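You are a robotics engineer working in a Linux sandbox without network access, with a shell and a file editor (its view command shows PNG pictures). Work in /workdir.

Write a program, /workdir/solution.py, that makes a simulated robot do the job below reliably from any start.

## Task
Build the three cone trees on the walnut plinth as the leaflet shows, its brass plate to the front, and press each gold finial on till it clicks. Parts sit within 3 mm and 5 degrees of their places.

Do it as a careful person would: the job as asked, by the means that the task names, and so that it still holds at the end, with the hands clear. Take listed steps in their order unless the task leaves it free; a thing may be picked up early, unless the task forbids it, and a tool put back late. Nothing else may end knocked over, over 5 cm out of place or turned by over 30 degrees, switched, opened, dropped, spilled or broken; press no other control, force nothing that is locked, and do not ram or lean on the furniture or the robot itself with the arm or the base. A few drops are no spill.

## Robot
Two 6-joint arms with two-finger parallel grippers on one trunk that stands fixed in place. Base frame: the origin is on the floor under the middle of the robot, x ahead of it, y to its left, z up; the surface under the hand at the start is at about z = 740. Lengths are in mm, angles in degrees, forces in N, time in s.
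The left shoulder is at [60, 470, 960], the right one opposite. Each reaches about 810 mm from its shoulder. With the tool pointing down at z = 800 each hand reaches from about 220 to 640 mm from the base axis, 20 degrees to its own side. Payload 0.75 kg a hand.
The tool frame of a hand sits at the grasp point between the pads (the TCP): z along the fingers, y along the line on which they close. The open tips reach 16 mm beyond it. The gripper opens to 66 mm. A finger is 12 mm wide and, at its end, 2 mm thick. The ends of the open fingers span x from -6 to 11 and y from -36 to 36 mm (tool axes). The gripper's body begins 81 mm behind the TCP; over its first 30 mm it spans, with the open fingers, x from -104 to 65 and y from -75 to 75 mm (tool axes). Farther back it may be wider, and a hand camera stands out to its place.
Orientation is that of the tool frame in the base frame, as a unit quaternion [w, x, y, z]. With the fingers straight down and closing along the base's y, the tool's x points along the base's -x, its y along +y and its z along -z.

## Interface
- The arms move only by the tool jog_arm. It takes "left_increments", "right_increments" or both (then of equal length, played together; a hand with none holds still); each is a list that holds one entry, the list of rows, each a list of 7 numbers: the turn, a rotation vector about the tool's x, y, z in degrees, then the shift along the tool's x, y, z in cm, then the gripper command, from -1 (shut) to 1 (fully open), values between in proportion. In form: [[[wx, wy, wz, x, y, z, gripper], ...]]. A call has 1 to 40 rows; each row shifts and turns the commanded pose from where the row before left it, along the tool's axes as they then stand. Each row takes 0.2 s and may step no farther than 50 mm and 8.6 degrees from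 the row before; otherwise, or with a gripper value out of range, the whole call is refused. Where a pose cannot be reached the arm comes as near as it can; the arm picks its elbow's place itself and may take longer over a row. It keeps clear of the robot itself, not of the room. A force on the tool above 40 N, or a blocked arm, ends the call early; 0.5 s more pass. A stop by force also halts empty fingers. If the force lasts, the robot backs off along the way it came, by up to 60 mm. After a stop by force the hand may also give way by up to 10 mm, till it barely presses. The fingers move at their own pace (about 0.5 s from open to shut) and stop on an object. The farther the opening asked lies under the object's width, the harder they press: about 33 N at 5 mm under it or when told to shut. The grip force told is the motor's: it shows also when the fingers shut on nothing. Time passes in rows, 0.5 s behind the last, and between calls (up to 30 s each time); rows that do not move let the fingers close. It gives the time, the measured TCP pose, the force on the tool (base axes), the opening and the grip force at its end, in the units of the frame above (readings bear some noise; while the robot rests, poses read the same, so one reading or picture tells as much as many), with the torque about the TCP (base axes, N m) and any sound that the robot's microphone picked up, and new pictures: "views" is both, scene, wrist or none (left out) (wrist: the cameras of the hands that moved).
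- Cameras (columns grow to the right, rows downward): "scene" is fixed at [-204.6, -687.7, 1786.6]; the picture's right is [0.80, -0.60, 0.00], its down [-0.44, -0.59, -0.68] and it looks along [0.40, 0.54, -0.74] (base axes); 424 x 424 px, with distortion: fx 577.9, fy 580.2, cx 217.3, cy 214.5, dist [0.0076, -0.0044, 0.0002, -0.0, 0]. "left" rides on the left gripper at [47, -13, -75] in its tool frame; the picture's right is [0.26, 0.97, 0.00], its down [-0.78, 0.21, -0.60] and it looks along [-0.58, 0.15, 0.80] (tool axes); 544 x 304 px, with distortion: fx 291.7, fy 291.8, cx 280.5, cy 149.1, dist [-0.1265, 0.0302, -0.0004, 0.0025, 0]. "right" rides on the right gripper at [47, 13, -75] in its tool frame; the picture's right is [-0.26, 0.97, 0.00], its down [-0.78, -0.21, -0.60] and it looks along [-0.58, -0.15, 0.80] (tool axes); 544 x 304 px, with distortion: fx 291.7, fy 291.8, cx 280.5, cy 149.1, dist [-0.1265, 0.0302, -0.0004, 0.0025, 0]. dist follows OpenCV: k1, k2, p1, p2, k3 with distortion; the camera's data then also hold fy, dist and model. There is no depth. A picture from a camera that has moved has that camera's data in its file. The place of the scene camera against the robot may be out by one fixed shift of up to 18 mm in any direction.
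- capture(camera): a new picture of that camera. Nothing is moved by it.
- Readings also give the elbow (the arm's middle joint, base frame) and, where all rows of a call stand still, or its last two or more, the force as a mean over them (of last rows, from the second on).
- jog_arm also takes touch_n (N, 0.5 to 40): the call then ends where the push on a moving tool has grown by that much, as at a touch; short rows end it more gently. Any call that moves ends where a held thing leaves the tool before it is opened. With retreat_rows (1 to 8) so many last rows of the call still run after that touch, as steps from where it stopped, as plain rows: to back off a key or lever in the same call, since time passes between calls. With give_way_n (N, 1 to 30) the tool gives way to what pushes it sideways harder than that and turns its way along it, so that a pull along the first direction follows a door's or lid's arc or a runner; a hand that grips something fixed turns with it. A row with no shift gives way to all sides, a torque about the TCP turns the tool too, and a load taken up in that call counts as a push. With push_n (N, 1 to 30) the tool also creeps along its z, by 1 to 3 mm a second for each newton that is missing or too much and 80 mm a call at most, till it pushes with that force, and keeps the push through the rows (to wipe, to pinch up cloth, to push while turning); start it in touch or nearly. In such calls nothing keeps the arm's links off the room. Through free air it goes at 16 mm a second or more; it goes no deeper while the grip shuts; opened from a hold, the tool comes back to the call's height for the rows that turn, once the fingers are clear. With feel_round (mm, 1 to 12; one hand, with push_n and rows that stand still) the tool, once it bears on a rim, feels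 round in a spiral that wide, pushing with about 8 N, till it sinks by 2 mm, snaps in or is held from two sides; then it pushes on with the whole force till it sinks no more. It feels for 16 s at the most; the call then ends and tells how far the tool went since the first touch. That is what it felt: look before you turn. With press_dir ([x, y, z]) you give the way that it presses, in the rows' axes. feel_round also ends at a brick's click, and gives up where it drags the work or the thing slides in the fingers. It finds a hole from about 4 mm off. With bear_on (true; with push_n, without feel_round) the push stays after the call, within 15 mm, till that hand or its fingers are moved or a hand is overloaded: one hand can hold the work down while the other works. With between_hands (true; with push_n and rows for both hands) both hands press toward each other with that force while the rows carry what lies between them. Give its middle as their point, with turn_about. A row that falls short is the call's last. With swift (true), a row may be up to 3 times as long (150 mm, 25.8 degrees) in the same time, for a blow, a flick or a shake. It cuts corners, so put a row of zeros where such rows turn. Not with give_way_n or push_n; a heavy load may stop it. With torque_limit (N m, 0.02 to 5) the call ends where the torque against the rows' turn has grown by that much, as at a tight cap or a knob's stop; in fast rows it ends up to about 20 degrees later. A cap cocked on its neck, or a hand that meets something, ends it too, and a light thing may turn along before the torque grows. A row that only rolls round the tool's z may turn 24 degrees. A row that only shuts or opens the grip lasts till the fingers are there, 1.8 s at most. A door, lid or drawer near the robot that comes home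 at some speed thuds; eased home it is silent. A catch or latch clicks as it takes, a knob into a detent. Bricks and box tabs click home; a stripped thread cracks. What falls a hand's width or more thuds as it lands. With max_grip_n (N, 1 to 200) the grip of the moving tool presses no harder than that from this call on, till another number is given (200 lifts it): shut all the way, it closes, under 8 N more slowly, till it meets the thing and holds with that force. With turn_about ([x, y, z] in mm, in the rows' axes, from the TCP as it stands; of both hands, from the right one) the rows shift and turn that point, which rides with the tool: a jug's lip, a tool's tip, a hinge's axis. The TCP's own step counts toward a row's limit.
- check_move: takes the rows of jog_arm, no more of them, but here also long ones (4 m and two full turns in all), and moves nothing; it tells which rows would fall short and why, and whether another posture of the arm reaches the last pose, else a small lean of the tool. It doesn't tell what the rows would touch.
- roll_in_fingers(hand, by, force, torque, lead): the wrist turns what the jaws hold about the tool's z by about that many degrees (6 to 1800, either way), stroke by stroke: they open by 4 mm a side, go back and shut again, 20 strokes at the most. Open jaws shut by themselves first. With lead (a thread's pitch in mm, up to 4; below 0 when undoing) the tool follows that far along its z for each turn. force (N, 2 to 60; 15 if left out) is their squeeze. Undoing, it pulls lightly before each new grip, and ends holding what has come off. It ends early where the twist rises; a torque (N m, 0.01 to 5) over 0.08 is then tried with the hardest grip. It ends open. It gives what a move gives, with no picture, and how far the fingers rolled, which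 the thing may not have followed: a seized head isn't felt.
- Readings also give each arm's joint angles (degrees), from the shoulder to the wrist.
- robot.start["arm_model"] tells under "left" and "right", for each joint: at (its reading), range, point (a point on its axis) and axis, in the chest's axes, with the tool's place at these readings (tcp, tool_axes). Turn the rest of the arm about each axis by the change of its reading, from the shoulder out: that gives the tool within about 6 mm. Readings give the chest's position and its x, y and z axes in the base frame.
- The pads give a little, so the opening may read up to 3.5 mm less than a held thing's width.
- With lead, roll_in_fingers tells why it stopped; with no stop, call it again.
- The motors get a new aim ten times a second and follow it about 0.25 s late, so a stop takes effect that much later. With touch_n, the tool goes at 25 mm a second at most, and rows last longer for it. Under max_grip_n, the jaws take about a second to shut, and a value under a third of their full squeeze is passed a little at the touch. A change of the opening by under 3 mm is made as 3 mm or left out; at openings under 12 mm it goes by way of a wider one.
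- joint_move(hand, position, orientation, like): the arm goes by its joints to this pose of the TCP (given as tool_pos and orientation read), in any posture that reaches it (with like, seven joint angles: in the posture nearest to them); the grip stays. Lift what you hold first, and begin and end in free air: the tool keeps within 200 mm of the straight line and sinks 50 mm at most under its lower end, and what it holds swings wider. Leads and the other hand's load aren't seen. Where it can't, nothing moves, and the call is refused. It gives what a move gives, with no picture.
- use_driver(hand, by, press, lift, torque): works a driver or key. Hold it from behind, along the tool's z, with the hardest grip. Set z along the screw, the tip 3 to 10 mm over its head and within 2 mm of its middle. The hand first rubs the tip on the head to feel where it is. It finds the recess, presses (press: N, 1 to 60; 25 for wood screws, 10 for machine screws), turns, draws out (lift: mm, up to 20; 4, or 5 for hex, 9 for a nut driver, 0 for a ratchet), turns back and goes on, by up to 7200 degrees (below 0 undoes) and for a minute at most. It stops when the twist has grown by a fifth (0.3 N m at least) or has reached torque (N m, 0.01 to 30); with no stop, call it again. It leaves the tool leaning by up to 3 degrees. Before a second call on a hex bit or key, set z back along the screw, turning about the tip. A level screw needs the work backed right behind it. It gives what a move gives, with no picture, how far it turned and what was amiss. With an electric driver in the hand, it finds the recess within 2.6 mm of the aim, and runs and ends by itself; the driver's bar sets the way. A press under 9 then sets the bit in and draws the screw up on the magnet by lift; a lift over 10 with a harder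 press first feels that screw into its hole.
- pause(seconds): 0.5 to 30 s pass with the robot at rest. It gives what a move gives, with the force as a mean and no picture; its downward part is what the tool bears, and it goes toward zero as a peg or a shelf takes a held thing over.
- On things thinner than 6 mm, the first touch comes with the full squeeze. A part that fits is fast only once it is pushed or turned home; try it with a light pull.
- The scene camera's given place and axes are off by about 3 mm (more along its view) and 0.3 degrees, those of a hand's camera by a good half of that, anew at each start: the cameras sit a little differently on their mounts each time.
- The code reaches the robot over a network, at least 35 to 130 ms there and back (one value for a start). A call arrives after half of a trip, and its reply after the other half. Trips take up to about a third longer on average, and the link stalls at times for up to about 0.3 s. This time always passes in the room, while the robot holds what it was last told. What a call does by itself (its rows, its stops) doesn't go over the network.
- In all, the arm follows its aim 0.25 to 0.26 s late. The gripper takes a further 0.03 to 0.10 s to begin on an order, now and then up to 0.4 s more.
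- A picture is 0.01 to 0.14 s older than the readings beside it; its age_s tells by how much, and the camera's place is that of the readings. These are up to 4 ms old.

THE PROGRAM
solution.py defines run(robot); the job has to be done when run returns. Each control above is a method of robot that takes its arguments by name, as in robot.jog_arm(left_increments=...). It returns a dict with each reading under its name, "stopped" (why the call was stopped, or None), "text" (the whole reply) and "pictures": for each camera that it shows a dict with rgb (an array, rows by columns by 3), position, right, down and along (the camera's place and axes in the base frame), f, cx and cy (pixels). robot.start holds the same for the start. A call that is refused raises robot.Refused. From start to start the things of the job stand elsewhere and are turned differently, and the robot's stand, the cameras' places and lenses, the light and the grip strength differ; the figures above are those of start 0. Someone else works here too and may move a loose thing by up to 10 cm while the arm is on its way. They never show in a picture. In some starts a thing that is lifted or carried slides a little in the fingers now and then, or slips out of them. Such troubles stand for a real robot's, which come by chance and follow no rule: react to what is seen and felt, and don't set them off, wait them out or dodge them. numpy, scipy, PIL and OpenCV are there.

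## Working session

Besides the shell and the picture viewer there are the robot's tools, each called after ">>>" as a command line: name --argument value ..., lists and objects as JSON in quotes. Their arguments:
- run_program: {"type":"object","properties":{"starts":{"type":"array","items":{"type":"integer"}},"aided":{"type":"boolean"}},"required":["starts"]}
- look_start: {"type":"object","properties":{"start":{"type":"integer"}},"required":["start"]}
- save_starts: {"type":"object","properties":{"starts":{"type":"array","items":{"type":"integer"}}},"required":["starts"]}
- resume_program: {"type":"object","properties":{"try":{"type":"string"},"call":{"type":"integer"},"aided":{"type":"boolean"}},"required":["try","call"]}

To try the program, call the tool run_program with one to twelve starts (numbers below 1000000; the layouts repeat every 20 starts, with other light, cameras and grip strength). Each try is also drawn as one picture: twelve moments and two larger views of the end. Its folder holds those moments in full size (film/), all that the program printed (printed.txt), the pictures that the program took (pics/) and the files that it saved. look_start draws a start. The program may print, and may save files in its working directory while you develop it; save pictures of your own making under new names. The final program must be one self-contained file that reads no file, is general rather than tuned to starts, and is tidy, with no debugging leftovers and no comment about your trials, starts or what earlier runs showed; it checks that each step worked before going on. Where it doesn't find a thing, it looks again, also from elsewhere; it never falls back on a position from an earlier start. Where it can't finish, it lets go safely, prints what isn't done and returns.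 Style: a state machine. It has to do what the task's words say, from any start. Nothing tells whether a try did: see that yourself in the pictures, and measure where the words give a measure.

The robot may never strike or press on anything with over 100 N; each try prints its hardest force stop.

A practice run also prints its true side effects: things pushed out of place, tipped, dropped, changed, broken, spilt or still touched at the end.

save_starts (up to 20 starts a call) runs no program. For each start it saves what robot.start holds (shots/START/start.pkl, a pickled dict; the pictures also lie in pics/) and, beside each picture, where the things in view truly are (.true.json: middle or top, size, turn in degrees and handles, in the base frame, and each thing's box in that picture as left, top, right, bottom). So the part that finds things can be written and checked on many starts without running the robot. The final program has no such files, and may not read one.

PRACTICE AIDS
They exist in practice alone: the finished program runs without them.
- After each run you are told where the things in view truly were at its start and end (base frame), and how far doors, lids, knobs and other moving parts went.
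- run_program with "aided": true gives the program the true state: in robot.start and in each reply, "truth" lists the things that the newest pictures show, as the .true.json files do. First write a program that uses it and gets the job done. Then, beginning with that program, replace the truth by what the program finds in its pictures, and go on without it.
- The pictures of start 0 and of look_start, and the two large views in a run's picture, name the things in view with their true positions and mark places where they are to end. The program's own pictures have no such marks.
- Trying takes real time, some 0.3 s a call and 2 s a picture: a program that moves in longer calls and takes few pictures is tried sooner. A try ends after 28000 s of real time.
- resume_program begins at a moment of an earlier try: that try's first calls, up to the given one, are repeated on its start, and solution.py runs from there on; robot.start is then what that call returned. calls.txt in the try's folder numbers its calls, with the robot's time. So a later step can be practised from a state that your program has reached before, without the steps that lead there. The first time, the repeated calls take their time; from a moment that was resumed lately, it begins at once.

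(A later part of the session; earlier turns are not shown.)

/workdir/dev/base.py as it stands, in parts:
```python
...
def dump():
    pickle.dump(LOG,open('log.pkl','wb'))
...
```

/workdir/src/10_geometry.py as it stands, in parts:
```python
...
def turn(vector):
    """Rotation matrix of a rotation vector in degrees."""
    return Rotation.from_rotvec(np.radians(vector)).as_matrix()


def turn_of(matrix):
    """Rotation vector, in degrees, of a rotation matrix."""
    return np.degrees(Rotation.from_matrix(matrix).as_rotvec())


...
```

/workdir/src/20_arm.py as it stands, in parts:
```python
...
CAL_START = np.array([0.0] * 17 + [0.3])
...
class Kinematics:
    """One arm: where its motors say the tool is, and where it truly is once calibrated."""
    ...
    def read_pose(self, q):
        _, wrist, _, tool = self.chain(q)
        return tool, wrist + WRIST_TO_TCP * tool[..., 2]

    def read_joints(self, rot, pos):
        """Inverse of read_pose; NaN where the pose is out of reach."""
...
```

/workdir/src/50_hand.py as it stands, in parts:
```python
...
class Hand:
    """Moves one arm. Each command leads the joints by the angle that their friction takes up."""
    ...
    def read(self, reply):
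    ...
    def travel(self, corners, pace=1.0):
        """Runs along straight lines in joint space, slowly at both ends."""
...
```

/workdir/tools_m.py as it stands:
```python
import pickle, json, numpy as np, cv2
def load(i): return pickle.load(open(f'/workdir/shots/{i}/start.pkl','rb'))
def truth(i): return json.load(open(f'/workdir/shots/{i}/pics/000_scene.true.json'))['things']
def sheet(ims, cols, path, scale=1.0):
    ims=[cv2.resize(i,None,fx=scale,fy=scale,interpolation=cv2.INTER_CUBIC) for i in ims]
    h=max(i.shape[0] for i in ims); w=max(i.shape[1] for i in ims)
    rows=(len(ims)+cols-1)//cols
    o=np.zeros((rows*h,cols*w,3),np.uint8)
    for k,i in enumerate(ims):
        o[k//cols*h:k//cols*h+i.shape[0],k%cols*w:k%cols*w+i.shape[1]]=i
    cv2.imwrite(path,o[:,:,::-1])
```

```bash
cd /workdir && cut -c1-260 runs/018_start23/log.txt
```

```text
[0 t0 c1] calibrate
   stock 18 [('short', 597, -10, 746, 0), ('long', 595, 61, 746, 0), ('mediu', 596, -79, 746, 0), ('broca', 370, -280, 746, 0), ('paisl', 584, -284, 746, 0), ('strip', 461, -264, 746, 0), ('spool', 379, 168, 746, 0), ('spool', 510, 193, 746, 0), ('spool', 604,
[48 t79 c15] choose
   == left long rod [595.3  60.8 746.1] tilt 0 -> 1 None lean 35 q [36.8 54.4 57.   4.  34.8 -7.2]
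[48 t79 c16] approach
      go right 1 [ -2.8 -26.6 113.7   0.4  94.2  -6.3] miss [ 0.1 -0.1  0.7]
      go left 1 [36.3 42.4 70.4  3.1 33.9 -6.9] miss [ 3.1  3.3 -5.6]
   fit approach d [ 0.8  0.4 -0. ] foot [596.   61.2 746.1] tilt 0.3 sup 0.80 T[590.0, 60.0, 842.0] 0
[52 t100 c16] grasp
   grip [0.5 0.  4.9] lean 34.9 open 8.6 y off -0.2
[59 t110 c16] sight
   held 60 [0.6 0.7 4.9] lean 34.1 side 0.7 sup 0.93 open 8.6 mid [596.6  62.6 886.7] T[590.0, -10.0, 822.0] 0
      go left 2 [ 32.3  50.   64.3  34.5  45.4 -67.7] miss [1.2 1.5 4.6]
   held 62 [0.6 0.7 4.9] lean 34.2 side 0.7 sup 0.93 open 8.6 mid [546.8  67.7 852.1] T[540.0, 68.0, 852.0] 1
      go left 3 [ 60.6  39.3  80.  -11.   28.6  14.9] miss [ 1.2  0.1 -3.3]
   held 64 [1.7 0.5 4.3] lean 33.5 side 0.6 sup 0.75 open 8.6 mid [375.8 -51.3 872.9] T[369.0, -52.0, 873.0] 0
   fit see_mark d [0.9 0.1 0.9] foot [461.5  -9.7 774.9] tilt 0.0 sup 0.92 T[590.0, -10.0, 822.0] 0
[64 t116 c16] mate
      go left 2 [ 52.5  41.6  73.7 -13.2  33.9  20.3] miss [-1.3  1.4 -6.3]
   held 66 [1.7 0.5 4.4] lean 33.3 side 0.6 sup 0.87 open 8.6 mid [460.   -8.1 881.6] T[454.0, -9.0, 882.0] 0
      hover 71  782:(0.9 0.7 -3.3) 777:(1.0 -1.0 0.7) 777:(-1.8 1.7 -3.8) 777:(-1.0 2.9 -3.1) 777:(0.1 -0.4 0.4)
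      sink 75 False 775:(0.8 -1.5 1.7) 773:(1.1 -1.4 1.2) 770:(1.2 -1.4 3.6) 768:(1.8 -2.1 6.0)
      hover 82  778:(0.4 1.5 -5.0) 782:(0.7 -0.4 -2.9) 777:(0.6 -2.7 2.5) 777:(-0.4 0.7 -0.1) 777:(-1.0 1.1 0.2) 777:(1.1 -0.9 2.4) 777:(1.3 -0.8 2.4)
      sink 86 False 775:(-1.3 0.7 -0.9) 773:(-0.4 1.2 -0.1) 770:(1.3 -0.5 2.4) 768:(1.7 -1.2 4.6)
      hover 89  778:(-1.2 0.7 -3.8) 782:(-1.5 2.3 -5.1) 777:(-0.1 0.3 0.8)
      sink 93 True 775:(-0.2 -2.0 2.7) 773:(0.8 -1.9 2.3) 770:(1.4 -2.3 3.5) 768:(3.4 -2.4 3.3)
      sink 94 True 759:(1.2 -1.7 1.5)
      sink 97 False 758:(0.5 -0.1 0.1) 755:(1.4 -1.9 2.7) 753:(2.1 -2.4 5.1)
   TROUBLE 97 the long rod did not go all the way down
[97 t144 c17] recover
```

```bash
cd /workdir && cat >> dev/lib.py <<'E'
def tape(run):
    f=open(glob.glob(f'/workdir/runs/{run}*/tape.pkl')[0],'rb'); out=[]
    try:
        while 1: out.append(pickle.load(f))
    except EOFError: pass
    return out
def told(r,h):
    w,x,y,z=r[h+'_orientation']; return Rotation.from_quat([x,y,z,w]).as_matrix(),np.array(r[h+'_tool_pos'],float)
def cmd_track(T,h):
    k=Kinematics(1 if h=='right' else -1); R,p=told(T[0],h); out=[]
    for n,(name,a,r) in enumerate(T[1:],1):
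        if name=='jog_arm' and h+'_increments' in a:
            for row in a[h+'_increments'][0]:
                p=p+R@np.array(row[3:6])*10; R=R@turn(row[:3])
            out.append((n,k.read_joints(R,p),k.read_joints(*told(r,h)),len(a[h+'_increments'][0]),r))
    return out
E
cat > dev/t15.py <<'E'
exec(open('/workdir/dev/lib.py').read())
T=tape('018'); C=cmd_track(T,'left')
for a,b in zip(C,C[1:]):
    if b[0]>=50: print(b[0],b[3],'dc',b[1]-a[1],'dq',b[2]-a[2],'lag',b[1]-b[2])
E
python3 dev/t15.py | sed 's/  */ /g'
```

```text
50 22 dc [ 38.42 69.36 -43.19 3.3 -58.97 -5.04] dq [ 39.17 68.98 -43.28 2.84 -58.69 -3.73] lag [ 0.06 0.54 -0.52 -0.39 -0.28 -0.16]
51 2 dc [0. 0. 0. 0. 0. 0.] dq [-0.04 0.07 -0.07 0.25 -0.01 -0.63] lag [ 0.1 0.47 -0.45 -0.64 -0.27 0.47]
53 5 dc [ 0.35 10.97 -11.9 1.16 1.28 -0.03] dq [ 0.31 10.74 -11.68 1.45 1.47 -0.26] lag [ 0.14 0.7 -0.67 -0.94 -0.46 0.7 ]
54 2 dc [ 0.07 2.19 -2.68 -0.71 -0.41 0.48] dq [ 0.06 2.09 -2.57 -0.54 -0.67 0.43] lag [ 0.14 0.8 -0.78 -1.1 -0.21 0.75]
55 1 dc [ 0.02 -2.62 0.98 -0.16 0.42 0.05] dq [ 0.24 -0.07 0.03 -0.79 0.33 0.92] lag [-0.08 -1.75 0.17 -0.47 -0.12 -0.13]
56 2 dc [-0.33 -0.67 0.67 0.64 -0.51 -0.87] dq [-0.07 -0.26 0.43 0.18 -0.04 -0.3 ] lag [-0.34 -2.16 0.41 -0.02 -0.58 -0.7 ]
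57 1 dc [-0.16 -0.41 0.23 0.46 -0.1 -0.58] dq [-0.23 -0.18 0.45 0.56 -0.54 -0.67] lag [-0.27 -2.38 0.2 -0.12 -0.13 -0.61]
58 5 dc [0. 0. 0. 0. 0. 0.] dq [-0.04 -0.03 -0.03 0.41 0.29 -0.52] lag [-0.23 -2.35 0.23 -0.53 -0.42 -0.09]
59 8 dc [ 0.04 -4. -1.93 -0.46 5.57 0.58] dq [-0.05 -3.87 -1.59 -0.21 5.75 0.46] lag [-0.14 -2.48 -0.11 -0.77 -0.6 0.03]
61 11 dc [ -4.29 2.46 8.7 30.38 5.39 -59.77] dq [ -4.23 -0.84 8.86 30.13 4.95 -60.21] lag [-0.2 0.82 -0.27 -0.52 -0.16 0.47]
63 14 dc [ 28.46 -11. 16.75 -45.84 -17.42 82.73] dq [ 28.31 -10.68 15.74 -45.56 -16.81 82.52] lag [-0.05 0.5 0.75 -0.81 -0.77 0.68]
65 9 dc [-8.47 2.37 -7.45 -1.71 5.57 4.76] dq [-8.11 2.28 -6.31 -2.2 5.34 5.4 ] lag [-0.41 0.58 -0.39 -0.32 -0.54 0.04]
67 1 dc [-0.11 0.93 -0.14 0.28 -1.16 -0.45] dq [-0.12 0.91 -0.31 -0.08 -0.77 0.06] lag [-0.39 0.6 -0.22 0.04 -0.93 -0.47]
68 1 dc [ 0.34 -1.98 1.08 0.06 -0.87 -0.06] dq [-0.02 0.02 0.37 0.22 -0.99 -0.34] lag [-0.03 -1.41 0.5 -0.12 -0.81 -0.19]
69 1 dc [ 0.05 -0.05 0.17 -0.33 0.5 0.37] dq [-0.01 -0.04 0.84 0.17 -0.34 -0.11] lag [ 0.03 -1.42 -0.17 -0.62 0.03 0.29]
70 1 dc [ 0.07 -0. -0.83 -0.32 0.5 0.38] dq [ 0.04 0.02 -0.25 -0.58 0.52 0.38] lag [ 0.06 -1.45 -0.76 -0.36 0.02 0.29]
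71 1 dc [ 0.03 -0.04 -0.42 0.32 -0. -0. ] dq [ 0.06 0.05 -0.72 0.26 0.28 0.02] lag [ 0.03 -1.55 -0.46 -0.3 -0.26 0.27]
72 1 dc [-0.36 2.58 0.85 -0.44 -0.75 0.14] dq [-0.05 0.19 -0.05 0.17 -0.41 -0.16] lag [-0.27 0.84 0.43 -0.91 -0.61 0.57]
73 1 dc [ 0.34 0.23 0.07 -0.13 -0.29 0.15] dq [-0.01 0.15 0.41 -0.43 -0.75 0.68] lag [ 0.08 0.92 0.1 -0.61 -0.15 0.04]
74 1 dc [ 0.03 0.25 0.14 -0.12 0. -0.22] dq [ 0.12 -0.01 0.09 -0.62 -0.1 0.31] lag [-0.01 1.18 0.16 -0.12 -0.05 -0.48]
75 2 dc [-0.34 0.23 0.06 0.2 -0.57 0.14] dq [-0.19 0.09 -0.17 0.95 -0.13 -1.12] lag [-0.16 1.33 0.38 -0.86 -0.48 0.77]
76 1 dc [ 0.35 -3.41 -0.22 0.19 1.67 -0.23] dq [-0.04 -0.07 0. 0.03 0.98 0.03] lag [ 0.23 -2.01 0.15 -0.7 0.21 0.52]
77 1 dc [-0.03 -0.15 -1.52 0.68 0.79 -0.8 ] dq [ 0.08 0.01 -1.43 0.36 1.43 -0.27] lag [ 0.12 -2.17 0.07 -0.38 -0.43 -0.02]
78 1 dc [-0. -0.16 1.01 -0.57 -1.12 0.65] dq [ 0.03 -0.15 0.45 0.17 -1.05 -0.16] lag [ 0.09 -2.18 0.62 -1.13 -0.5 0.8 ]
79 1 dc [-0. -0.02 0.45 -0.52 -0.03 0.51] dq [ 0.01 -0.18 0.8 -0.72 -0.23 0.58] lag [ 0.08 -2.02 0.28 -0.94 -0.29 0.73]
80 1 dc [-0.02 2.44 -0.86 0.34 0.51 -0.38] dq [-0.01 -0.04 -0.08 0.26 0.31 -0.09] lag [ 0.07 0.45 -0.51 -0.86 -0.1 0.43]
81 1 dc [-0. 0.2 -0.27 -0.33 -0.5 0.01] dq [ 0.03 0.02 -0.26 -0.39 -0.31 0.12] lag [ 0.04 0.63 -0.52 -0.79 -0.28 0.32]
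82 1 dc [-0.32 0.18 -0.01 0.35 0.5 -0.13] dq [-0.02 0.01 -0.02 0.03 0. -0.04] lag [-0.25 0.8 -0.51 -0.47 0.22 0.23]
83 1 dc [-0. 0.4 0.9 0.18 -0.59 0.44] dq [0. 0.37 0.2 0.37 0.08 0.39] lag [-0.26 0.83 0.19 -0.65 -0.44 0.28]
84 1 dc [ 0. 0.25 -0.77 -0.44 -0.45 -0.22] dq [ 0.03 0.14 0.14 -0.72 -0.32 0.55] lag [-0.29 0.94 -0.71 -0.38 -0.58 -0.49]
85 1 dc [-0.04 0.34 -0.12 0.31 -0.42 -0.6 ] dq [-0.06 0.11 -0.03 0.02 -0.68 -0.56] lag [-0.28 1.17 -0.81 -0.08 -0.32 -0.54]
86 1 dc [-0. 0.23 0.06 -0.12 -0.28 0.5 ] dq [-0.05 0.04 0.04 0.13 -0.32 0.01] lag [-0.23 1.36 -0.8 -0.34 -0.28 -0.05]
87 1 dc [ 0.37 -3.42 -0.2 0.52 1.66 -0.94] dq [ 0.16 -0.25 -0.22 0.3 1.38 -0.64] lag [-0.03 -1.81 -0.77 -0.12 -0. -0.35]
88 1 dc [-0.28 -0.97 1.75 -0.05 0.08 0.46] dq [-0.12 -0.99 1.11 0.5 0.08 -0.21] lag [-0.18 -1.79 -0.13 -0.68 -0. 0.31]
89 1 dc [ 0.33 2.63 -0.71 -0.58 -0.97 0.73] dq [ 0.17 -0.06 0.26 -1.14 -0.84 1.26] lag [-0.02 0.9 -1.1 -0.12 -0.14 -0.21]
90 1 dc [-0.34 0.49 -0.37 0.48 0.22 -0.4 ] dq [-0.04 0.27 -0.4 0.79 -0.1 -0.49] lag [-0.32 1.12 -1.08 -0.44 0.18 -0.12]
91 2 dc [-0. 0.23 0.9 -0.45 -0.78 0.51] dq [-0.09 0.22 0.27 -0.22 -0.74 0.19] lag [-0.23 1.13 -0.45 -0.67 0.13 0.2 ]
92 1 dc [ 0.34 0.23 -0.77 -0.13 0.21 0.15] dq [-0.04 0.31 -0.42 0.16 0.21 -0.03] lag [ 0.15 1.05 -0.8 -0.96 0.14 0.38]
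93 2 dc [-0. 0.24 0.89 -0.13 -0.78 0.15] dq [ 0.06 0.36 0. -1.13 -0.52 0.65] lag [ 0.09 0.92 0.08 0.04 -0.12 -0.12]
94 3 dc [-0.04 1.07 -0.15 -0.07 -0.9 0.44] dq [-0.03 1.07 0.09 0.22 -0.84 0.15] lag [ 0.07 0.92 -0.15 -0.25 -0.18 0.17]
95 1 dc [ 0.05 0.5 -1.41 -0.21 0.75 -0.44] dq [ 0.11 0.68 -1.03 -0.2 1.01 -0.07] lag [ 0.02 0.74 -0.53 -0.26 -0.43 -0.2 ]
96 1 dc [-0.34 0.26 0.87 0.19 -0.79 0.51] dq [-0.15 0.04 0.06 0.62 -0.7 -0.55] lag [-0.17 0.96 0.28 -0.69 -0.52 0.86]
97 2 dc [ 0.34 0.26 0.04 -0.47 -0.28 0.17] dq [ 0.06 0. 0.16 -0.57 -0.42 0.5 ] lag [ 0.11 1.22 0.15 -0.59 -0.38 0.53]
```

```bash
cd /workdir && cat >> dev/lib.py <<'E'
def jac(k,q):
    R,p=k.read_pose(q); Rs,ps=k.read_pose(q+1e-3*np.eye(6))
    return np.vstack([(ps-p).T/1000,np.radians(turn_of(Rs@R.T)).T])/np.radians(1e-3)
def torques(r,h):
    k=Kinematics(1 if h=='right' else -1); q=k.read_joints(*told(r,h))
    return -jac(k,q).T@np.r_[r[h+'_force'],r[h+'_torque']]
E
cat > dev/t15.py <<'E'
exec(open('/workdir/dev/lib.py').read())
T=tape('018'); C=cmd_track(T,'left')
for a,b in zip(C,C[1:]):
    if b[0]>=65 or b[0] in(50,51,57,58): print(b[0],b[3],'dq',b[2]-a[2],'dj',np.delete(np.subtract(b[4]['left_joint angles'],a[4]['left_joint angles']),2),'lag',b[1]-b[2],'tau',torques(b[4],'left'))
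print(C[-1][4]['text'])
E
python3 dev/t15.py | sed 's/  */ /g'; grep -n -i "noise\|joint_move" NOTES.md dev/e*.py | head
```

```text
50 22 dq [ 39.17 68.98 -43.28 2.84 -58.69 -3.73] dj [ 39.2 69. -43.1 2.8 -58.8 -3.7] lag [ 0.06 0.54 -0.52 -0.39 -0.28 -0.16] tau [-0.26 -0.36 -3.16 0.03 -1.93 0.03]
51 2 dq [-0.04 0.07 -0.07 0.25 -0.01 -0.63] dj [ 0. 0.1 -0.1 0. 0. -0.4] lag [ 0.1 0.47 -0.45 -0.64 -0.27 0.47] tau [ 0.01 -1.05 -3.58 0.08 -2.09 0.02]
57 1 dq [-0.23 -0.18 0.45 0.56 -0.54 -0.67] dj [-0.2 -0.1 0.2 0.4 -0.3 -0.4] lag [-0.27 -2.38 0.2 -0.12 -0.13 -0.61] tau [-0.36 -1.42 1.9 -0.04 1.89 0.03]
58 5 dq [-0.04 -0.03 -0.03 0.41 0.29 -0.52] dj [ 0. -0.1 0.2 0.4 0. -0.6] lag [-0.23 -2.35 0.23 -0.53 -0.42 -0.09] tau [-0.9 0.67 1.1 -0.17 0.8 0.02]
65 9 dq [-8.11 2.28 -6.31 -2.2 5.34 5.4 ] dj [-8.1 2.2 -6.2 -2.4 5.3 5.7] lag [-0.41 0.58 -0.39 -0.32 -0.54 0.04] tau [ 0.7 0.14 -2.42 -0.03 -1.84 -0.04]
67 1 dq [-0.12 0.91 -0.31 -0.08 -0.77 0.06] dj [-0.1 1. -0.5 0.1 -0.5 -0.2] lag [-0.39 0.6 -0.22 0.04 -0.93 -0.47] tau [ 0.02 -0.15 -2.94 -0.09 -2.04 0.04]
68 1 dq [-0.02 0.02 0.37 0.22 -0.99 -0.34] dj [ 0. 0.1 0.4 0.2 -1.2 -0.4] lag [-0.03 -1.41 0.5 -0.12 -0.81 -0.19] tau [ 0.17 -0.42 1.98 0.15 1.29 0.03]
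69 1 dq [-0.01 -0.04 0.84 0.17 -0.34 -0.11] dj [ 0. -0.1 0.8 0. -0.4 0. ] lag [ 0.03 -1.42 -0.17 -0.62 0.03 0.29] tau [0.54 0.24 3.28 0.25 1.94 0. ]
70 1 dq [ 0.04 0.02 -0.25 -0.58 0.52 0.38] dj [ 0. 0.1 -0.3 -0.3 0.6 0.2] lag [ 0.06 -1.45 -0.76 -0.36 0.02 0.29] tau [ 0.87 -2.31 -1.38 0.03 -0.34 -0.03]
71 1 dq [ 0.06 0.05 -0.72 0.26 0.28 0.02] dj [ 0. 0. -0.5 0.1 0.2 0.2] lag [ 0.03 -1.55 -0.46 -0.3 -0.26 0.27] tau [ 0.26 -2.22 -1.22 0.01 -0.38 0.04]
72 1 dq [-0.05 0.19 -0.05 0.17 -0.41 -0.16] dj [ 0. 0.1 -0.1 0.1 -0.5 -0.1] lag [-0.27 0.84 0.43 -0.91 -0.61 0.57] tau [-0.14 1.82 1.03 0.06 0.11 0.02]
73 1 dq [-0.01 0.15 0.41 -0.43 -0.75 0.68] dj [ 0. 0.2 0.3 -0.4 -0.5 0.7] lag [ 0.08 0.92 0.1 -0.61 -0.15 0.04] tau [-0.57 2.92 2.29 -0.02 0.68 -0.04]
74 1 dq [ 0.12 -0.01 0.09 -0.62 -0.1 0.31] dj [ 0.1 0. 0. -0.4 -0.1 0. ] lag [-0.01 1.18 0.16 -0.12 -0.05 -0.48] tau [-0.61 3.55 2.33 -0.02 0.58 -0.04]
75 2 dq [-0.19 0.09 -0.17 0.95 -0.13 -1.12] dj [-0.2 0.1 0. 0.8 -0.3 -0.9] lag [-0.16 1.33 0.38 -0.86 -0.48 0.77] tau [-0.7 4.87 1.47 0.14 -0.24 0.12]
76 1 dq [-0.04 -0.07 0. 0.03 0.98 0.03] dj [ 0. -0.1 0. -0.2 1.1 0.2] lag [ 0.23 -2.01 0.15 -0.7 0.21 0.52] tau [-0.48 -1.2 1.34 -0.07 1.33 -0.04]
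77 1 dq [ 0.08 0.01 -1.43 0.36 1.43 -0.27] dj [ 0.1 0. -1.4 0.5 1.3 -0.3] lag [ 0.12 -2.17 0.07 -0.38 -0.43 -0.02] tau [ 0.29 -3.21 -2.28 -0.01 -0.62 0.02]
78 1 dq [ 0.03 -0.15 0.45 0.17 -1.05 -0.16] dj [ 0. -0.1 0.4 0.3 -1. -0.3] lag [ 0.09 -2.18 0.62 -1.13 -0.5 0.8 ] tau [-0.8 -0.99 2.7 -0.05 1.88 -0.03]
79 1 dq [ 0.01 -0.18 0.8 -0.72 -0.23 0.58] dj [ 0. -0.2 0.8 -0.7 -0.2 0.4] lag [ 0.08 -2.02 0.28 -0.94 -0.29 0.73] tau [ 0.1 -0.46 3.14 0.13 1.98 -0.01]
80 1 dq [-0.01 -0.04 -0.08 0.26 0.31 -0.09] dj [ 0. 0. -0.1 0.1 0.4 0.1] lag [ 0.07 0.45 -0.51 -0.86 -0.1 0.43] tau [ 0.3 -0.37 -2.82 -0.02 -1.62 0.04]
81 1 dq [ 0.03 0.02 -0.26 -0.39 -0.31 0.12] dj [ 0. 0. -0.3 -0.4 -0.3 0.2] lag [ 0.04 0.63 -0.52 -0.79 -0.28 0.32] tau [ 0.4 0.29 -1.75 -0.13 -1.39 -0.11]
82 1 dq [-0.02 0.01 -0.02 0.03 0. -0.04] dj [ 0. 0. 0. 0.1 0. -0.1] lag [-0.25 0.8 -0.51 -0.47 0.22 0.23] tau [ 0.04 1.41 0.63 0.11 -0.08 0.06]
83 1 dq [0. 0.37 0.2 0.37 0.08 0.39] dj [0. 0.3 0.3 0.3 0. 0.4] lag [-0.26 0.83 0.19 -0.65 -0.44 0.28] tau [-0.57 2.34 1.72 0.04 0.51 0.02]
84 1 dq [ 0.03 0.14 0.14 -0.72 -0.32 0.55] dj [ 0. 0.2 0.1 -0.5 -0.3 0.4] lag [-0.29 0.94 -0.71 -0.38 -0.58 -0.49] tau [-0.67 0.22 -3.19 -0.33 -2.1 -0.03]
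85 1 dq [-0.06 0.11 -0.03 0.02 -0.68 -0.56] dj [ 0. 0.1 0. -0.2 -0.6 -0.4] lag [-0.28 1.17 -0.81 -0.08 -0.32 -0.54] tau [-0.4 1.61 -1.31 -0.05 -1.36 0.05]
86 1 dq [-0.05 0.04 0.04 0.13 -0.32 0.01] dj [-0.1 0.1 -0.1 0.3 -0.3 -0.2] lag [-0.23 1.36 -0.8 -0.34 -0.28 -0.05] tau [-0.26 2.28 -1.03 -0.16 -1.37 -0.04]
87 1 dq [ 0.16 -0.25 -0.22 0.3 1.38 -0.64] dj [ 0.2 -0.3 -0.2 0.3 1.4 -0.6] lag [-0.03 -1.81 -0.77 -0.12 -0. -0.35] tau [ 0.35 -2.65 -0.68 0.02 0.16 0.01]
88 1 dq [-0.12 -0.99 1.11 0.5 0.08 -0.21] dj [-0.1 -1. 1.2 0.4 -0.1 0. ] lag [-0.18 -1.79 -0.13 -0.68 -0. 0.31] tau [-0.86 -0.82 2.62 -0.08 1.86 -0.02]
89 1 dq [ 0.17 -0.06 0.26 -1.14 -0.84 1.26] dj [ 0.2 0. 0.2 -1.4 -0.8 1.5] lag [-0.02 0.9 -1.1 -0.12 -0.14 -0.21] tau [ 0.9 -0.66 -2.82 -0.04 -1.87 -0.05]
90 1 dq [-0.04 0.27 -0.4 0.79 -0.1 -0.49] dj [-0.1 0.3 -0.4 1.1 0.1 -0.9] lag [-0.32 1.12 -1.08 -0.44 0.18 -0.12] tau [ 0.56 -1.22 -3.66 -0.07 -1.96 0.02]
91 2 dq [-0.09 0.22 0.27 -0.22 -0.74 0.19] dj [-0.1 0.2 0.3 -0.1 -0.9 0.1] lag [-0.23 1.13 -0.45 -0.67 0.13 0.2 ] tau [-0.22 1.97 1.76 0.03 0.55 -0.02]
92 1 dq [-0.04 0.31 -0.42 0.16 0.21 -0.03] dj [ 0. 0.3 -0.4 -0.1 0.2 0.3] lag [ 0.15 1.05 -0.8 -0.96 0.14 0.38] tau [ 0.93 0.92 -2.44 -0.04 -1.67 -0.05]
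93 2 dq [ 0.06 0.36 0. -1.13 -0.52 0.65] dj [ 0. 0.3 0. -0.9 -0.5 0.4] lag [ 0.09 0.92 0.08 0.04 -0.12 -0.12] tau [0.61 2.19 1.75 0.25 0.49 0.02]
94 3 dq [-0.03 1.07 0.09 0.22 -0.84 0.15] dj [ 0. 1.1 0.1 0.1 -0.9 0.3] lag [ 0.07 0.92 -0.15 -0.25 -0.18 0.17] tau [0.06 2.42 1.31 0.12 0.07 0.04]
95 1 dq [ 0.11 0.68 -1.03 -0.2 1.01 -0.07] dj [ 0.1 0.7 -1. -0.1 1. -0.2] lag [ 0.02 0.74 -0.53 -0.26 -0.43 -0.2 ] tau [ 0.48 -0.63 -3.68 -0.21 -2.1 -0.06]
96 1 dq [-0.15 0.04 0.06 0.62 -0.7 -0.55] dj [-0.1 0. 0.1 0.5 -0.7 -0.4] lag [-0.17 0.96 0.28 -0.69 -0.52 0.86] tau [-0.43 5.73 3.2 0.23 0.57 0.1 ]
97 2 dq [ 0.06 0. 0.16 -0.57 -0.42 0.5 ] dj [ 0. 0. 0.1 -0.5 -0.4 0.4] lag [ 0.11 1.22 0.15 -0.59 -0.38 0.53] tau [0.94 5.37 2.91 0.31 0.37 0. ]
t: 144.4
left_tool_pos: [460.2, -9.8, 820.1]
left_orientation: [0.271, 0.34, 0.896, -0.092]
left_force: [0.8, 1.2, 9.4]
left_torque: [0.36, 0.24, 0.08]
left_opening: 8.6
left_grasp_force: 33.0
left_joint angles: [52.4, 44.9, 0.0, 73.6, -14.2, 29.7, 21.2]
left_elbow: [215.0, 269.0, 1130.0]
right_tool_pos: [274.0, -479.2, 1070.7]
right_orientation: [-0.012, -0.031, 0.999, 0.004]
right_force: [-5.2, 1.0, -6.3]
right_torque: [-0.08, -0.17, -0.04]
right_opening: 66.0
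right_grasp_force: 0.2
right_joint angles: [-2.7, -26.6, 0.0, 113.6, 0.3, 94.4, -6.3]
right_elbow: [-20.9, -465.9, 1254.9]
left joints allow a turn about the tool's z of: [190.0, -150.0]
chest position: [-0.2, 0.3, 960.1]
chest axes: [[1.0, 0.0, 0.0002], [0.0, 1.0, -0.0001], [-0.0002, 0.0001, 1.0]]
```

```bash
cd /workdir && for i in 7 9; do echo "--- e$i"; cut -c1-200 dev/e$i.py | head -24; done; head -2 runs/01[1-4]_start0/calls.txt | head -20; grep -l joint_move dev/*.py runs/*/solution.py; for r in 011 012 013; do tail -n 14 runs/${r}_start0/solution.py | cut -c1-220; echo; done
```

```text
--- e7
def run(robot):
    H=hands(robot); r=H['right']; l=H['left']; rng=np.random.default_rng(1)
    go(l,-80,20,[350,110,880]); go(r,5,35,[400,-100,980])
    R=attitude(5,35); base=np.array([490,-10,746.]); hole=np.array([355,-115,774.])
    r.set_opening(30); first=True
    for k,(G,zt) in enumerate([(42,0),(42,0),(42,8),(42,8),(55,0),(55,0),(55,-8),(55,-8),(70,0),(70,0),(70,-8),(70,8)]):
        P=base+[0,0,G]-R@[3,0,zt]
        if first: go(r,5,35,P+[-45,0,120]); r.slide(R,P+[-45,0,20])
        r.slide(R,P,step=6); r.settle(R,P,1); r.set_opening(0)
        Rg,pg=r.pose(); foot=(base-pg)@Rg; foot[1]=0
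        def ft():
            a,b=r.pose(); return b+a@foot-hole
        r.slide(R,pg+[0,0,60 if first else 30],step=5); Q=hole-R@foot
        if first: go(r,5,35,Q+[0,0,30]); first=False
        log('==',k,G,zt,r.opening); 
        for att in range(3):
            T=Q+[*rng.uniform(-2.5,2.5,2),0]; r.slide(R,T+[0,0,5]); r.slide(R,T+[0,0,1],step=2); e=ft(); t=r.reply['t']
            r.send([],rest=3,push_n=4,feel_round=3+2*(k%2),press_dir=[float(v) for v in R.T@-UP]); log('  from',e,'to',ft(),'dt',round(r.reply['t']-t,1),r.force,extra(r)); tr(robot,'short rod','left')
            if ft()[2]<-6: break
            r.slide(R,r.pose()[1]*[1,1,0]+[0,0,Q[2]+7],step=4)
        else: return
        for d in (14,20,26,30):
            if d>-ft()[2]: r.slide(R,r.pose()[1]*[1,1,0]+[0,0,Q[2]-d],step=3,pressing=True); log('  push',d,ft(),r.force,extra(r))
        if ft()[2]>-14: return
--- e9
def run(robot):
    H=hands(robot); out=[]; rng=np.random.default_rng(0)
    go(H['left'],0,0,[300,400,1050]); go(H['right'],0,0,[300,-400,1050])
    for name,s in (('right',1),('left',-1)):
        h=H[name]; h.kin.cal=CAL_START*0
        cmd=h.q+h.lead
        def raw(qs,tag):
            nonlocal cmd
            h.lead=cmd-h.q; ok=h.send(qs); cmd=np.array(qs[-1]); out.append((name,tag,cmd.copy(),h.q.copy(),ok))
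        for az,lean,p in ((5,35,[355,-115,1000]),(20,35,[450,100,1000]),(60,0,[280,-300,1000]),(30,20,[400,-50,1050])):
            q=h.kin.joints(attitude(az*s,lean),np.array(p)*[1.,s,1])
            if np.isnan(q).any(): continue
            n=int(abs(q-cmd).max()/2.5)+1; raw([cmd+(q-cmd)*k/n for k in range(1,n+1)],'go')
            for rep in range(3):
                sg=rng.choice([-1,1],6)
                for k in (1,-1):
                    raw([cmd+(q+k*sg*[1,2.2,1.3,1.3,1.3,1.3]-cmd)*t/3 for t in (1,2,3)],k*sg)
        q=h.kin.joints(attitude(0,0),np.array([300,-400*s,1050.])); n=int(abs(q-cmd).max()/2.5)+1; raw([cmd+(q-cmd)*k/n for k in range(1,n+1)],'go')
        h.lead=cmd-h.q
    pickle.dump(out,open('out.pkl','wb'))
==> runs/011_start0/calls.txt <==
1 2.2 s jog_arm
2 5.2 s jog_arm

==> runs/012_start0/calls.txt <==
1 2.2 s jog_arm
2 5.2 s jog_arm

==> runs/013_start0/calls.txt <==
1 3.8 s jog_arm
2 5.0 s jog_arm

==> runs/014_start0/calls.txt <==
1 3.8 s jog_arm
2 4.9 s jog_arm
        def raw(qs,tag):
            nonlocal cmd
            h.lead=cmd-h.q; ok=h.send(qs); cmd=np.array(qs[-1]); out.append((name,tag,cmd.copy(),h.q.copy(),ok))
        for az,lean,p in ((5,35,[355,-115,1000]),(20,35,[450,100,1000]),(60,0,[280,-300,1000]),(30,20,[400,-50,1050])):
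            q=h.kin.joints(attitude(az*s,lean),np.array(p)*[1.,s,1])
            if np.isnan(q).any(): continue
            n=int(abs(q-cmd).max()/2.5)+1; raw([cmd+(q-cmd)*k/n for k in range(1,n+1)],'go')
            for rep in range(3):
                sg=rng.choice([-1,1],6)
                for k in (1,-1):
                    raw([cmd+(q+k*sg*[1,2.2,1.3,1.3,1.3,1.3]-cmd)*t/3 for t in (1,2,3)],k*sg)
        q=h.kin.joints(attitude(0,0),np.array([300,-400*s,1050.])); n=int(abs(q-cmd).max()/2.5)+1; raw([cmd+(q-cmd)*k/n for k in range(1,n+1)],'go')
        h.lead=cmd-h.q
    pickle.dump(out,open('out.pkl','wb'))

                    for z in (9,6,4,2.5,1,-.5): h.slide(R,T-R@tip+[0,0,z])
                if s in('S1','S1h'):
                    h.slide(R,T-R@tip+[0,0,9])
                    for z in (6,4,2.5,1,-.5): fine(T+[0,0,z],[1,1,0,1,1,0],lg=1 if s=='S1' else .5)
                if s=='S3':
                    h.slide(R,T-R@tip+[0,0,9]); fine(T+[0,0,5],[1,1,0,1,1,0]); fine(T+[0,0,2.5],[1,1,0,1,1,0])
                    for n in range(6):
                        d=J()[:,1]; p=at(h.q); hit=p+d*(T[2]-.5-p[2])/d[2]
                        if np.linalg.norm((hit-T)[:2])<.6: break
                        fine(p+(T-hit)*[1,1,0],[1,0,0,1,1,0],vert=.05,lg=.7)
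                    d=J()[:,1]; p=at(h.q); h.send([h.q+np.eye(6)[1]*((T[2]-.5-p[2])/d[2]+FRICTION[1])])
                res.setdefault(s,[]).append([*(at(h.q)-T),n])
        for s,v in res.items():
            v=np.array(v); log(s,'mean',v.mean(0),'sd',v.std(0),'r',np.sort(np.hypot(v[:,0],v[:,1])))

    if (g.at()-hole)[2]>-14: return
    g.to(g.at()); r.set_opening(30); r.slide(g.R,r.pose()[1]+[-45,0,20]); tr(robot,'short rod','left'); r.slide(g.R,r.pose()[1]+[0,0,150])
    top=hole+[0,0,(g.h and 151.5)-22]
    g=Hold(r,5,35,[246,-101,746],24,5,55); tr(robot,'spool','right'); g.over(5,35,top+[0,0,30]); robot.capture(camera='right')
    g.peck(top,7); robot.capture(camera='right'); robot.capture(camera='left')
    for k in range(8):
        for d in (10,13,16,19):
            g.to(top-[0,0,d],step=3,pressing=d>13); log('  push',d,g.at()-top,r.force,extra(r))
        if (g.at()-top)[2]<-16: break
        g.to(top-[0,0,5])
    else: return
    for z in np.arange(top[2]-30,774,-15).tolist()+[776,773]:
        g.to([*hole[:2],z],step=5); log('  down',z,g.at()-hole,r.force,extra(r))
    r.set_opening(55); r.slide(g.R,r.pose()[1]+[-45,0,20]); tr(robot,'spool','left'); tr(robot,'short rod','right'); r.slide(g.R,r.pose()[1]+[0,0,150]); go(r,0,0,[300,-350,1000])
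```

```bash
cd /workdir && cat > dev/e14.py <<'E'
import pickle
def run(robot):
    h=Hand(robot,'left'); k=h.kin; k.cal=CAL_START*0; out=[]
    q0=np.array([30.,25,74,-13,40,20]); h.travel([q0])
    cmd=h.q+h.lead
    def jog(q,rest=0,n=1,**o):
        nonlocal cmd
        R,p=k.read_pose(np.linspace(cmd,q,n+1)); cmd=np.array(q)
        rows=[[*turn_of(R[i].T@R[i+1]),*((p[i+1]-p[i])@R[i]/10),1] for i in range(n)]+[[0]*6+[1]]*rest
        return robot.jog_arm(left_increments=[[[float(v) for v in r] for r in rows]],views='none',**o)
    def jm(q):
        nonlocal cmd
        R,p=k.read_pose(q); x,y,z,w=Rotation.from_matrix(R).as_quat(); cmd=np.array(q)
        return robot.joint_move(hand='left',position=p.tolist(),orientation=[w,x,y,z],like=np.insert(q,2,0).tolist())
    modes={'plain':jog,'rest':lambda q:jog(q,rest=5),'rows4':lambda q:jog(q,n=4),'touch':lambda q:jog(q,touch_n=40),'swift':lambda q:jog(q,swift=True),'jm':jm}
    for m,f in modes.items():
        for j in (2,0):
            e=np.eye(6)[j]; jog(q0-2*e,n=2); jog(q0,n=2)
            for i in range(1,15):
                r=f(q0+0.15*i*e); out.append((m,j,cmd.copy(),{a:b for a,b in r.items() if a!='pictures'}))
    pickle.dump(out,open('out.pkl','wb'))
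E
cat src/10_geometry.py src/20_arm.py src/50_hand.py dev/e14.py > solution.py
```

```text
(no output)
```

>>> run_program --starts '[23]' --aided true

```text
start 23: the program ran to its end; ended at 200 s after 193 calls; force stops 0; side effects: none; picture: runs/019_start23/film.png
truly, at the start (base frame, mm): medium rod middle [590.0, -80.0, 832.0], turned -90.0 degrees; wooden spool middle [598.0, 172.0, 763.0], turned 2.0 degrees; medium disc middle [340.0, 235.0, 756.0], turned -90.0 degrees; striped tree cone middle [455.0, -265.0, 796.0], turned -90.0 degrees; daisy collar middle [555.0, 360.0, 756.0], turned -90.0 degrees; long rod middle [590.0, 60.0, 842.0], turned -90.0 degrees; wooden spool middle [373.0, 168.0, 763.0], turned 89.0 degrees; large disc middle [606.0, 250.0, 756.0], turned 75.0 degrees; paisley tree cone middle [578.0, -285.0, 806.0], turned 120.0 degrees; daisy collar middle [466.0, 390.0, 756.0], turned -45.0 degrees; short rod middle [590.0, -10.0, 822.0], turned -90.0 degrees; wooden spool middle [504.0, 193.0, 763.0], turned 157.0 degrees; small disc middle [473.0, 267.0, 756.0], turned -73.0 degrees; brocade tree cone middle [364.0, -281.0, 786.0], turned -2.0 degrees; daisy collar middle [369.0, 333.0, 756.0], turned -2.0 degrees; gold finial middle [545.0, -380.0, 761.0], turned -90.0 degrees
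truly, at the end (base frame, mm): medium rod middle [590.0, -80.0, 832.0], turned -90.0 degrees; wooden spool middle [598.0, 172.0, 763.0], turned 2.0 degrees; medium disc middle [340.0, 235.0, 756.0], turned -90.0 degrees; striped tree cone middle [455.0, -265.0, 796.0], turned -90.0 degrees; daisy collar middle [555.0, 360.0, 756.0], turned -90.0 degrees; long rod middle [590.0, 60.0, 842.0], turned -90.0 degrees; wooden spool middle [373.0, 168.0, 763.0], turned 89.0 degrees; large disc middle [606.0, 250.0, 756.0], turned 75.0 degrees; paisley tree cone middle [578.0, -285.0, 806.0], turned 120.0 degrees; daisy collar middle [466.0, 390.0, 756.0], turned -45.0 degrees; short rod middle [590.0, -10.0, 822.0], turned -90.0 degrees; wooden spool middle [504.0, 193.0, 763.0], turned 157.0 degrees; small disc middle [473.0, 267.0, 756.0], turned -73.0 degrees; brocade tree cone middle [364.0, -281.0, 786.0], turned -2.0 degrees; daisy collar middle [369.0, 333.0, 756.0], turned -2.0 degrees; gold finial middle [545.0, -380.0, 761.0], turned -90.0 degrees
```

```bash
cd /workdir && cat > dev/t16.py <<'E'
exec(open('/workdir/dev/lib.py').read())
O=pickle.load(open(sorted(glob.glob('runs/*/out.pkl'))[-1],'rb')); k=Kinematics(-1)
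import itertools
for (m,j),g in itertools.groupby(O,key=lambda o:o[:2]):
    g=list(g); L=np.array([c-np.delete(r['left_joint angles'],2) for _,_,c,r in g])
    print(m,j,'dt %.2f'%np.diff([r['t'] for *_,r in g]).mean(),'lag',L[:,j],'sd',L.std(0),'Fsd',np.std([r['left_force'] for *_,r in g],0))
E
python3 dev/t16.py | sed 's/  */ /g'
```

```text
plain 2 dt 0.77 lag [ 0.35 0.4 0.05 0.2 0.35 0.4 0.35 0.3 0.35 0.5 0.65 0.4 -0.05 0.1 ] sd [0. 0. 0.18 0.23 0.14 0.21] Fsd [2.9 1.9 1.34]
plain 0 dt 0.76 lag [0.15 0.2 0.25 0.2 0.25 0.2 0.15 0.2 0.25 0.1 0.25 0.4 0.25 0.2 ] sd [0.07 0. 0.08 0.26 0.08 0.18] Fsd [2.71 1.83 1.4 ]
rest 2 dt 1.76 lag [0.55 0.6 0.75 0.6 0.45 0.5 0.65 0.5 0.65 0.8 0.95 0.7 0.85 1. ] sd [0.03 0. 0.16 0.34 0.18 0.32] Fsd [3.37 1.94 1.57]
rest 0 dt 1.76 lag [0.25 0.1 0.15 0. 0.05 0.1 0.25 0.2 0.15 0.2 0.15 0. 0.05 0.1 ] sd [0.08 0. 0.05 0.18 0.17 0.17] Fsd [3.7 2.57 1.85]
rows4 2 dt 1.36 lag [0.95 0.8 0.75 0.8 0.95 0.9 0.75 0.6 0.75 0.5 0.65 0.6 0.65 0.5 ] sd [0.05 0. 0.14 0.09 0.19 0.14] Fsd [3.8 2.12 2.11]
rows4 0 dt 1.36 lag [-0.25 -0.3 -0.15 -0.1 -0.15 -0.2 -0.15 -0.2 -0.15 -0.2 -0.25 -0.3 -0.15 -0.3 ] sd [0.06 0. 0. 0.19 0.1 0.19] Fsd [2.65 1.94 1.45]
touch 2 dt 0.76 lag [-0.05 0. 0.05 0.2 0.15 0. -0.25 -0.2 -0.05 0.1 0.25 0.4 0.15 0.2 ] sd [0.06 0. 0.17 0.28 0.19 0.25] Fsd [2.96 1.98 1.38]
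touch 0 dt 0.77 lag [-0.35 -0.4 -0.45 -0.4 -0.25 -0.4 -0.25 -0.4 -0.25 -0.2 -0.25 -0.3 -0.35 -0.3 ] sd [0.08 0. 0.2 0.26 0.08 0.25] Fsd [2. 1.38 1.29]
swift 2 dt 0.77 lag [0.25 0. 0.05 0.2 0.35 0.2 0.25 0.4 0.55 0.5 0.55 0.7 0.45 0.6 ] sd [0. 0. 0.2 0.2 0.22 0.29] Fsd [4.1 2.69 2.08]
swift 0 dt 0.76 lag [-0.25 -0.2 -0.35 -0.4 -0.45 -0.4 -0.45 -0.3 -0.25 -0.4 -0.35 -0.5 -0.55 -0.4 ] sd [0.1 0. 0.08 0.22 0.07 0.19] Fsd [2.61 1.78 1.27]
jm 2 dt 0.76 lag [ 0.25 0.1 -0.25 -0.2 -0.55 -0.4 -0.25 -0.2 -0.05 0.1 -0.05 -0.1 -0.05 0.1 ] sd [0.06 0. 0.21 0.27 0.24 0.24] Fsd [2.43 1.57 1.47]
jm 0 dt 0.78 lag [0.15 0.2 0.15 0.1 0.25 0.2 0.15 0.2 0.15 0.2 0.15 0.2 0.15 0. ] sd [0.06 0. 0. 0.21 0.11 0.18] Fsd [2.3 1.65 1.47]
```

```bash
cd /workdir && cat >> dev/t16.py <<'E'
print()
for (m,j),g in itertools.groupby(O,key=lambda o:o[:2]):
    g=list(g)
    if j==0:
        tau=np.array([torques(r,'left') for *_,r in g]); L=np.array([c-np.delete(r['left_joint angles'],2) for _,_,c,r in g])
        print(m,'t2',tau[:,1].round(1),'t3',tau[:,2].round(1)); print('    lag3',L[:,2],'lag5',L[:,4],'lag4',L[:,3])
E
python3 dev/t16.py | sed 's/  */ /g' | tail -13
```

```text
plain t2 [-0.3 -0. -0.9 -1.1 -0.1 -0.9 -0.1 -0.7 -0.3 -1.1 -1.7 -1.2 -1.6 -1.6] t3 [-0. -0.1 -0.7 -0.9 -0.2 -0.7 0.5 -1. -0.3 -1.6 -2.7 -2.5 -2.5 -2.7]
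 lag3 [-0.1 -0.1 -0.1 -0.1 -0.1 -0.1 -0.1 -0.1 -0.1 -0.1 -0.1 -0.1 -0.1 0.2] lag5 [-0.3 -0.3 -0.3 -0.3 -0.3 -0.3 -0.3 -0.3 -0.3 -0.3 -0.3 -0.3 -0.3 -0.6] lag4 [ 0. 0. 0. -0.1 -0.1 0. 0. 0.2 0.2 0.2 -0.6 -0.6 -0.4 -0.3]
rest t2 [ 0.2 -0. -1.4 -0.7 -0.1 0.9 -0.2 0.9 -0.9 -1. -0.8 -1.3 -1.7 -1.4] t3 [ 0.4 0. -2.7 -1.4 -0.7 2.4 0.7 2. -0.6 -1.1 -1.3 -1.4 -2.8 -2. ]
 lag3 [0.3 0.3 0.4 0.4 0.4 0.4 0.4 0.4 0.4 0.4 0.4 0.4 0.4 0.5] lag5 [-0.6 -0.6 -0.8 -0.9 -0.9 -0.4 -0.4 -0.4 -0.6 -0.6 -0.6 -0.6 -0.8 -0.8] lag4 [-0.2 -0.2 -0.1 0. 0.2 0.3 -0.2 -0.2 -0.1 0. 0.1 0.3 -0.2 -0.2]
rows4 t2 [-1.6 -1. -0. 0. -1.2 -1.2 -0.4 0.2 -0.5 -0.5 -0.2 0.2 -0.5 0.8] t3 [-2.5 -0.6 0.6 0.6 -1.6 -1.8 0.2 1. -0.6 0.2 -0.4 0.2 -1.1 1.2]
 lag3 [0.2 0.2 0.2 0.2 0.2 0.2 0.2 0.2 0.2 0.2 0.2 0.2 0.2 0.2] lag5 [-1. -1. -0.8 -0.8 -0.8 -0.8 -0.8 -0.7 -0.7 -0.7 -0.7 -0.7 -0.7 -0.7] lag4 [0.3 0.5 0.4 0.4 0.5 0.6 0. 0.1 0.1 0.3 0.5 0.1 0.1 0.3]
touch t2 [-1.2 -2.2 -1. -1.3 -1.1 -0.8 -0.1 -0.7 -1.9 -2.1 -1.5 -1.7 -0.7 -0.5] t3 [-2.3 -2.9 -1.5 -1.6 -1.4 -1.2 -0.2 -1.4 -2.5 -3.1 -2.6 -3.2 -1.1 -1.1]
 lag3 [-0.5 -0.5 -0.5 -0.5 -0.5 -0.5 -0.5 -0.5 -0.5 -0.2 -0.2 -0.1 0. 0. ] lag5 [-0.3 -0.3 -0.3 -0.3 -0.3 -0.3 -0.3 -0.3 -0.3 -0.3 -0.3 -0.5 -0.5 -0.5] lag4 [0.6 0.6 0.7 0.7 0.7 0.8 0.8 0.8 0.1 0.1 0.1 0.3 0.5 0.6]
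swift t2 [-1.1 -0.9 -1.2 -1. -1.4 -1.3 -0.5 0.1 -0.6 -0.3 -0.1 -0.2 -0.2 -1.5] t3 [-1.9 -1.6 -2.3 -2.7 -2.9 -2.1 -1.8 0.2 -1.1 -0.3 0.1 -1.1 -1.2 -3. ]
 lag3 [0.1 0.1 0.1 0.2 0.3 0.3 0.3 0.3 0.3 0.3 0.3 0.3 0.3 0.3] lag5 [-0.8 -0.8 -0.8 -0.9 -1. -1. -1. -0.9 -0.9 -0.9 -0.9 -0.9 -0.9 -0.9] lag4 [0.2 0.3 0.3 0.5 0.7 0.7 0.9 0.3 0.3 0.5 0.5 0.7 0.9 0.5]
jm t2 [-0.8 -0.1 -0.4 -0.3 -0.6 -0.2 -0.6 1.7 0.2 -0.4 -0. -1.3 -0.2 -0.9] t3 [-2.7 -1. -1.5 -1.7 -2.7 -1.6 -2.8 1.3 -0.8 -1.5 -1.5 -2.9 -1.6 -2.3]
 lag3 [-0.5 -0.5 -0.5 -0.5 -0.5 -0.5 -0.5 -0.5 -0.5 -0.5 -0.5 -0.5 -0.5 -0.5] lag5 [-0.3 0.1 -0.1 -0.2 -0.3 -0.3 -0.3 -0.2 -0.2 -0.2 -0.2 -0.3 -0.3 -0.3] lag4 [ 0. 0. -0.2 0. -0.3 -0.3 -0.1 -0.4 -0.1 0.1 0.3 0.1 0.1 0.3]
```

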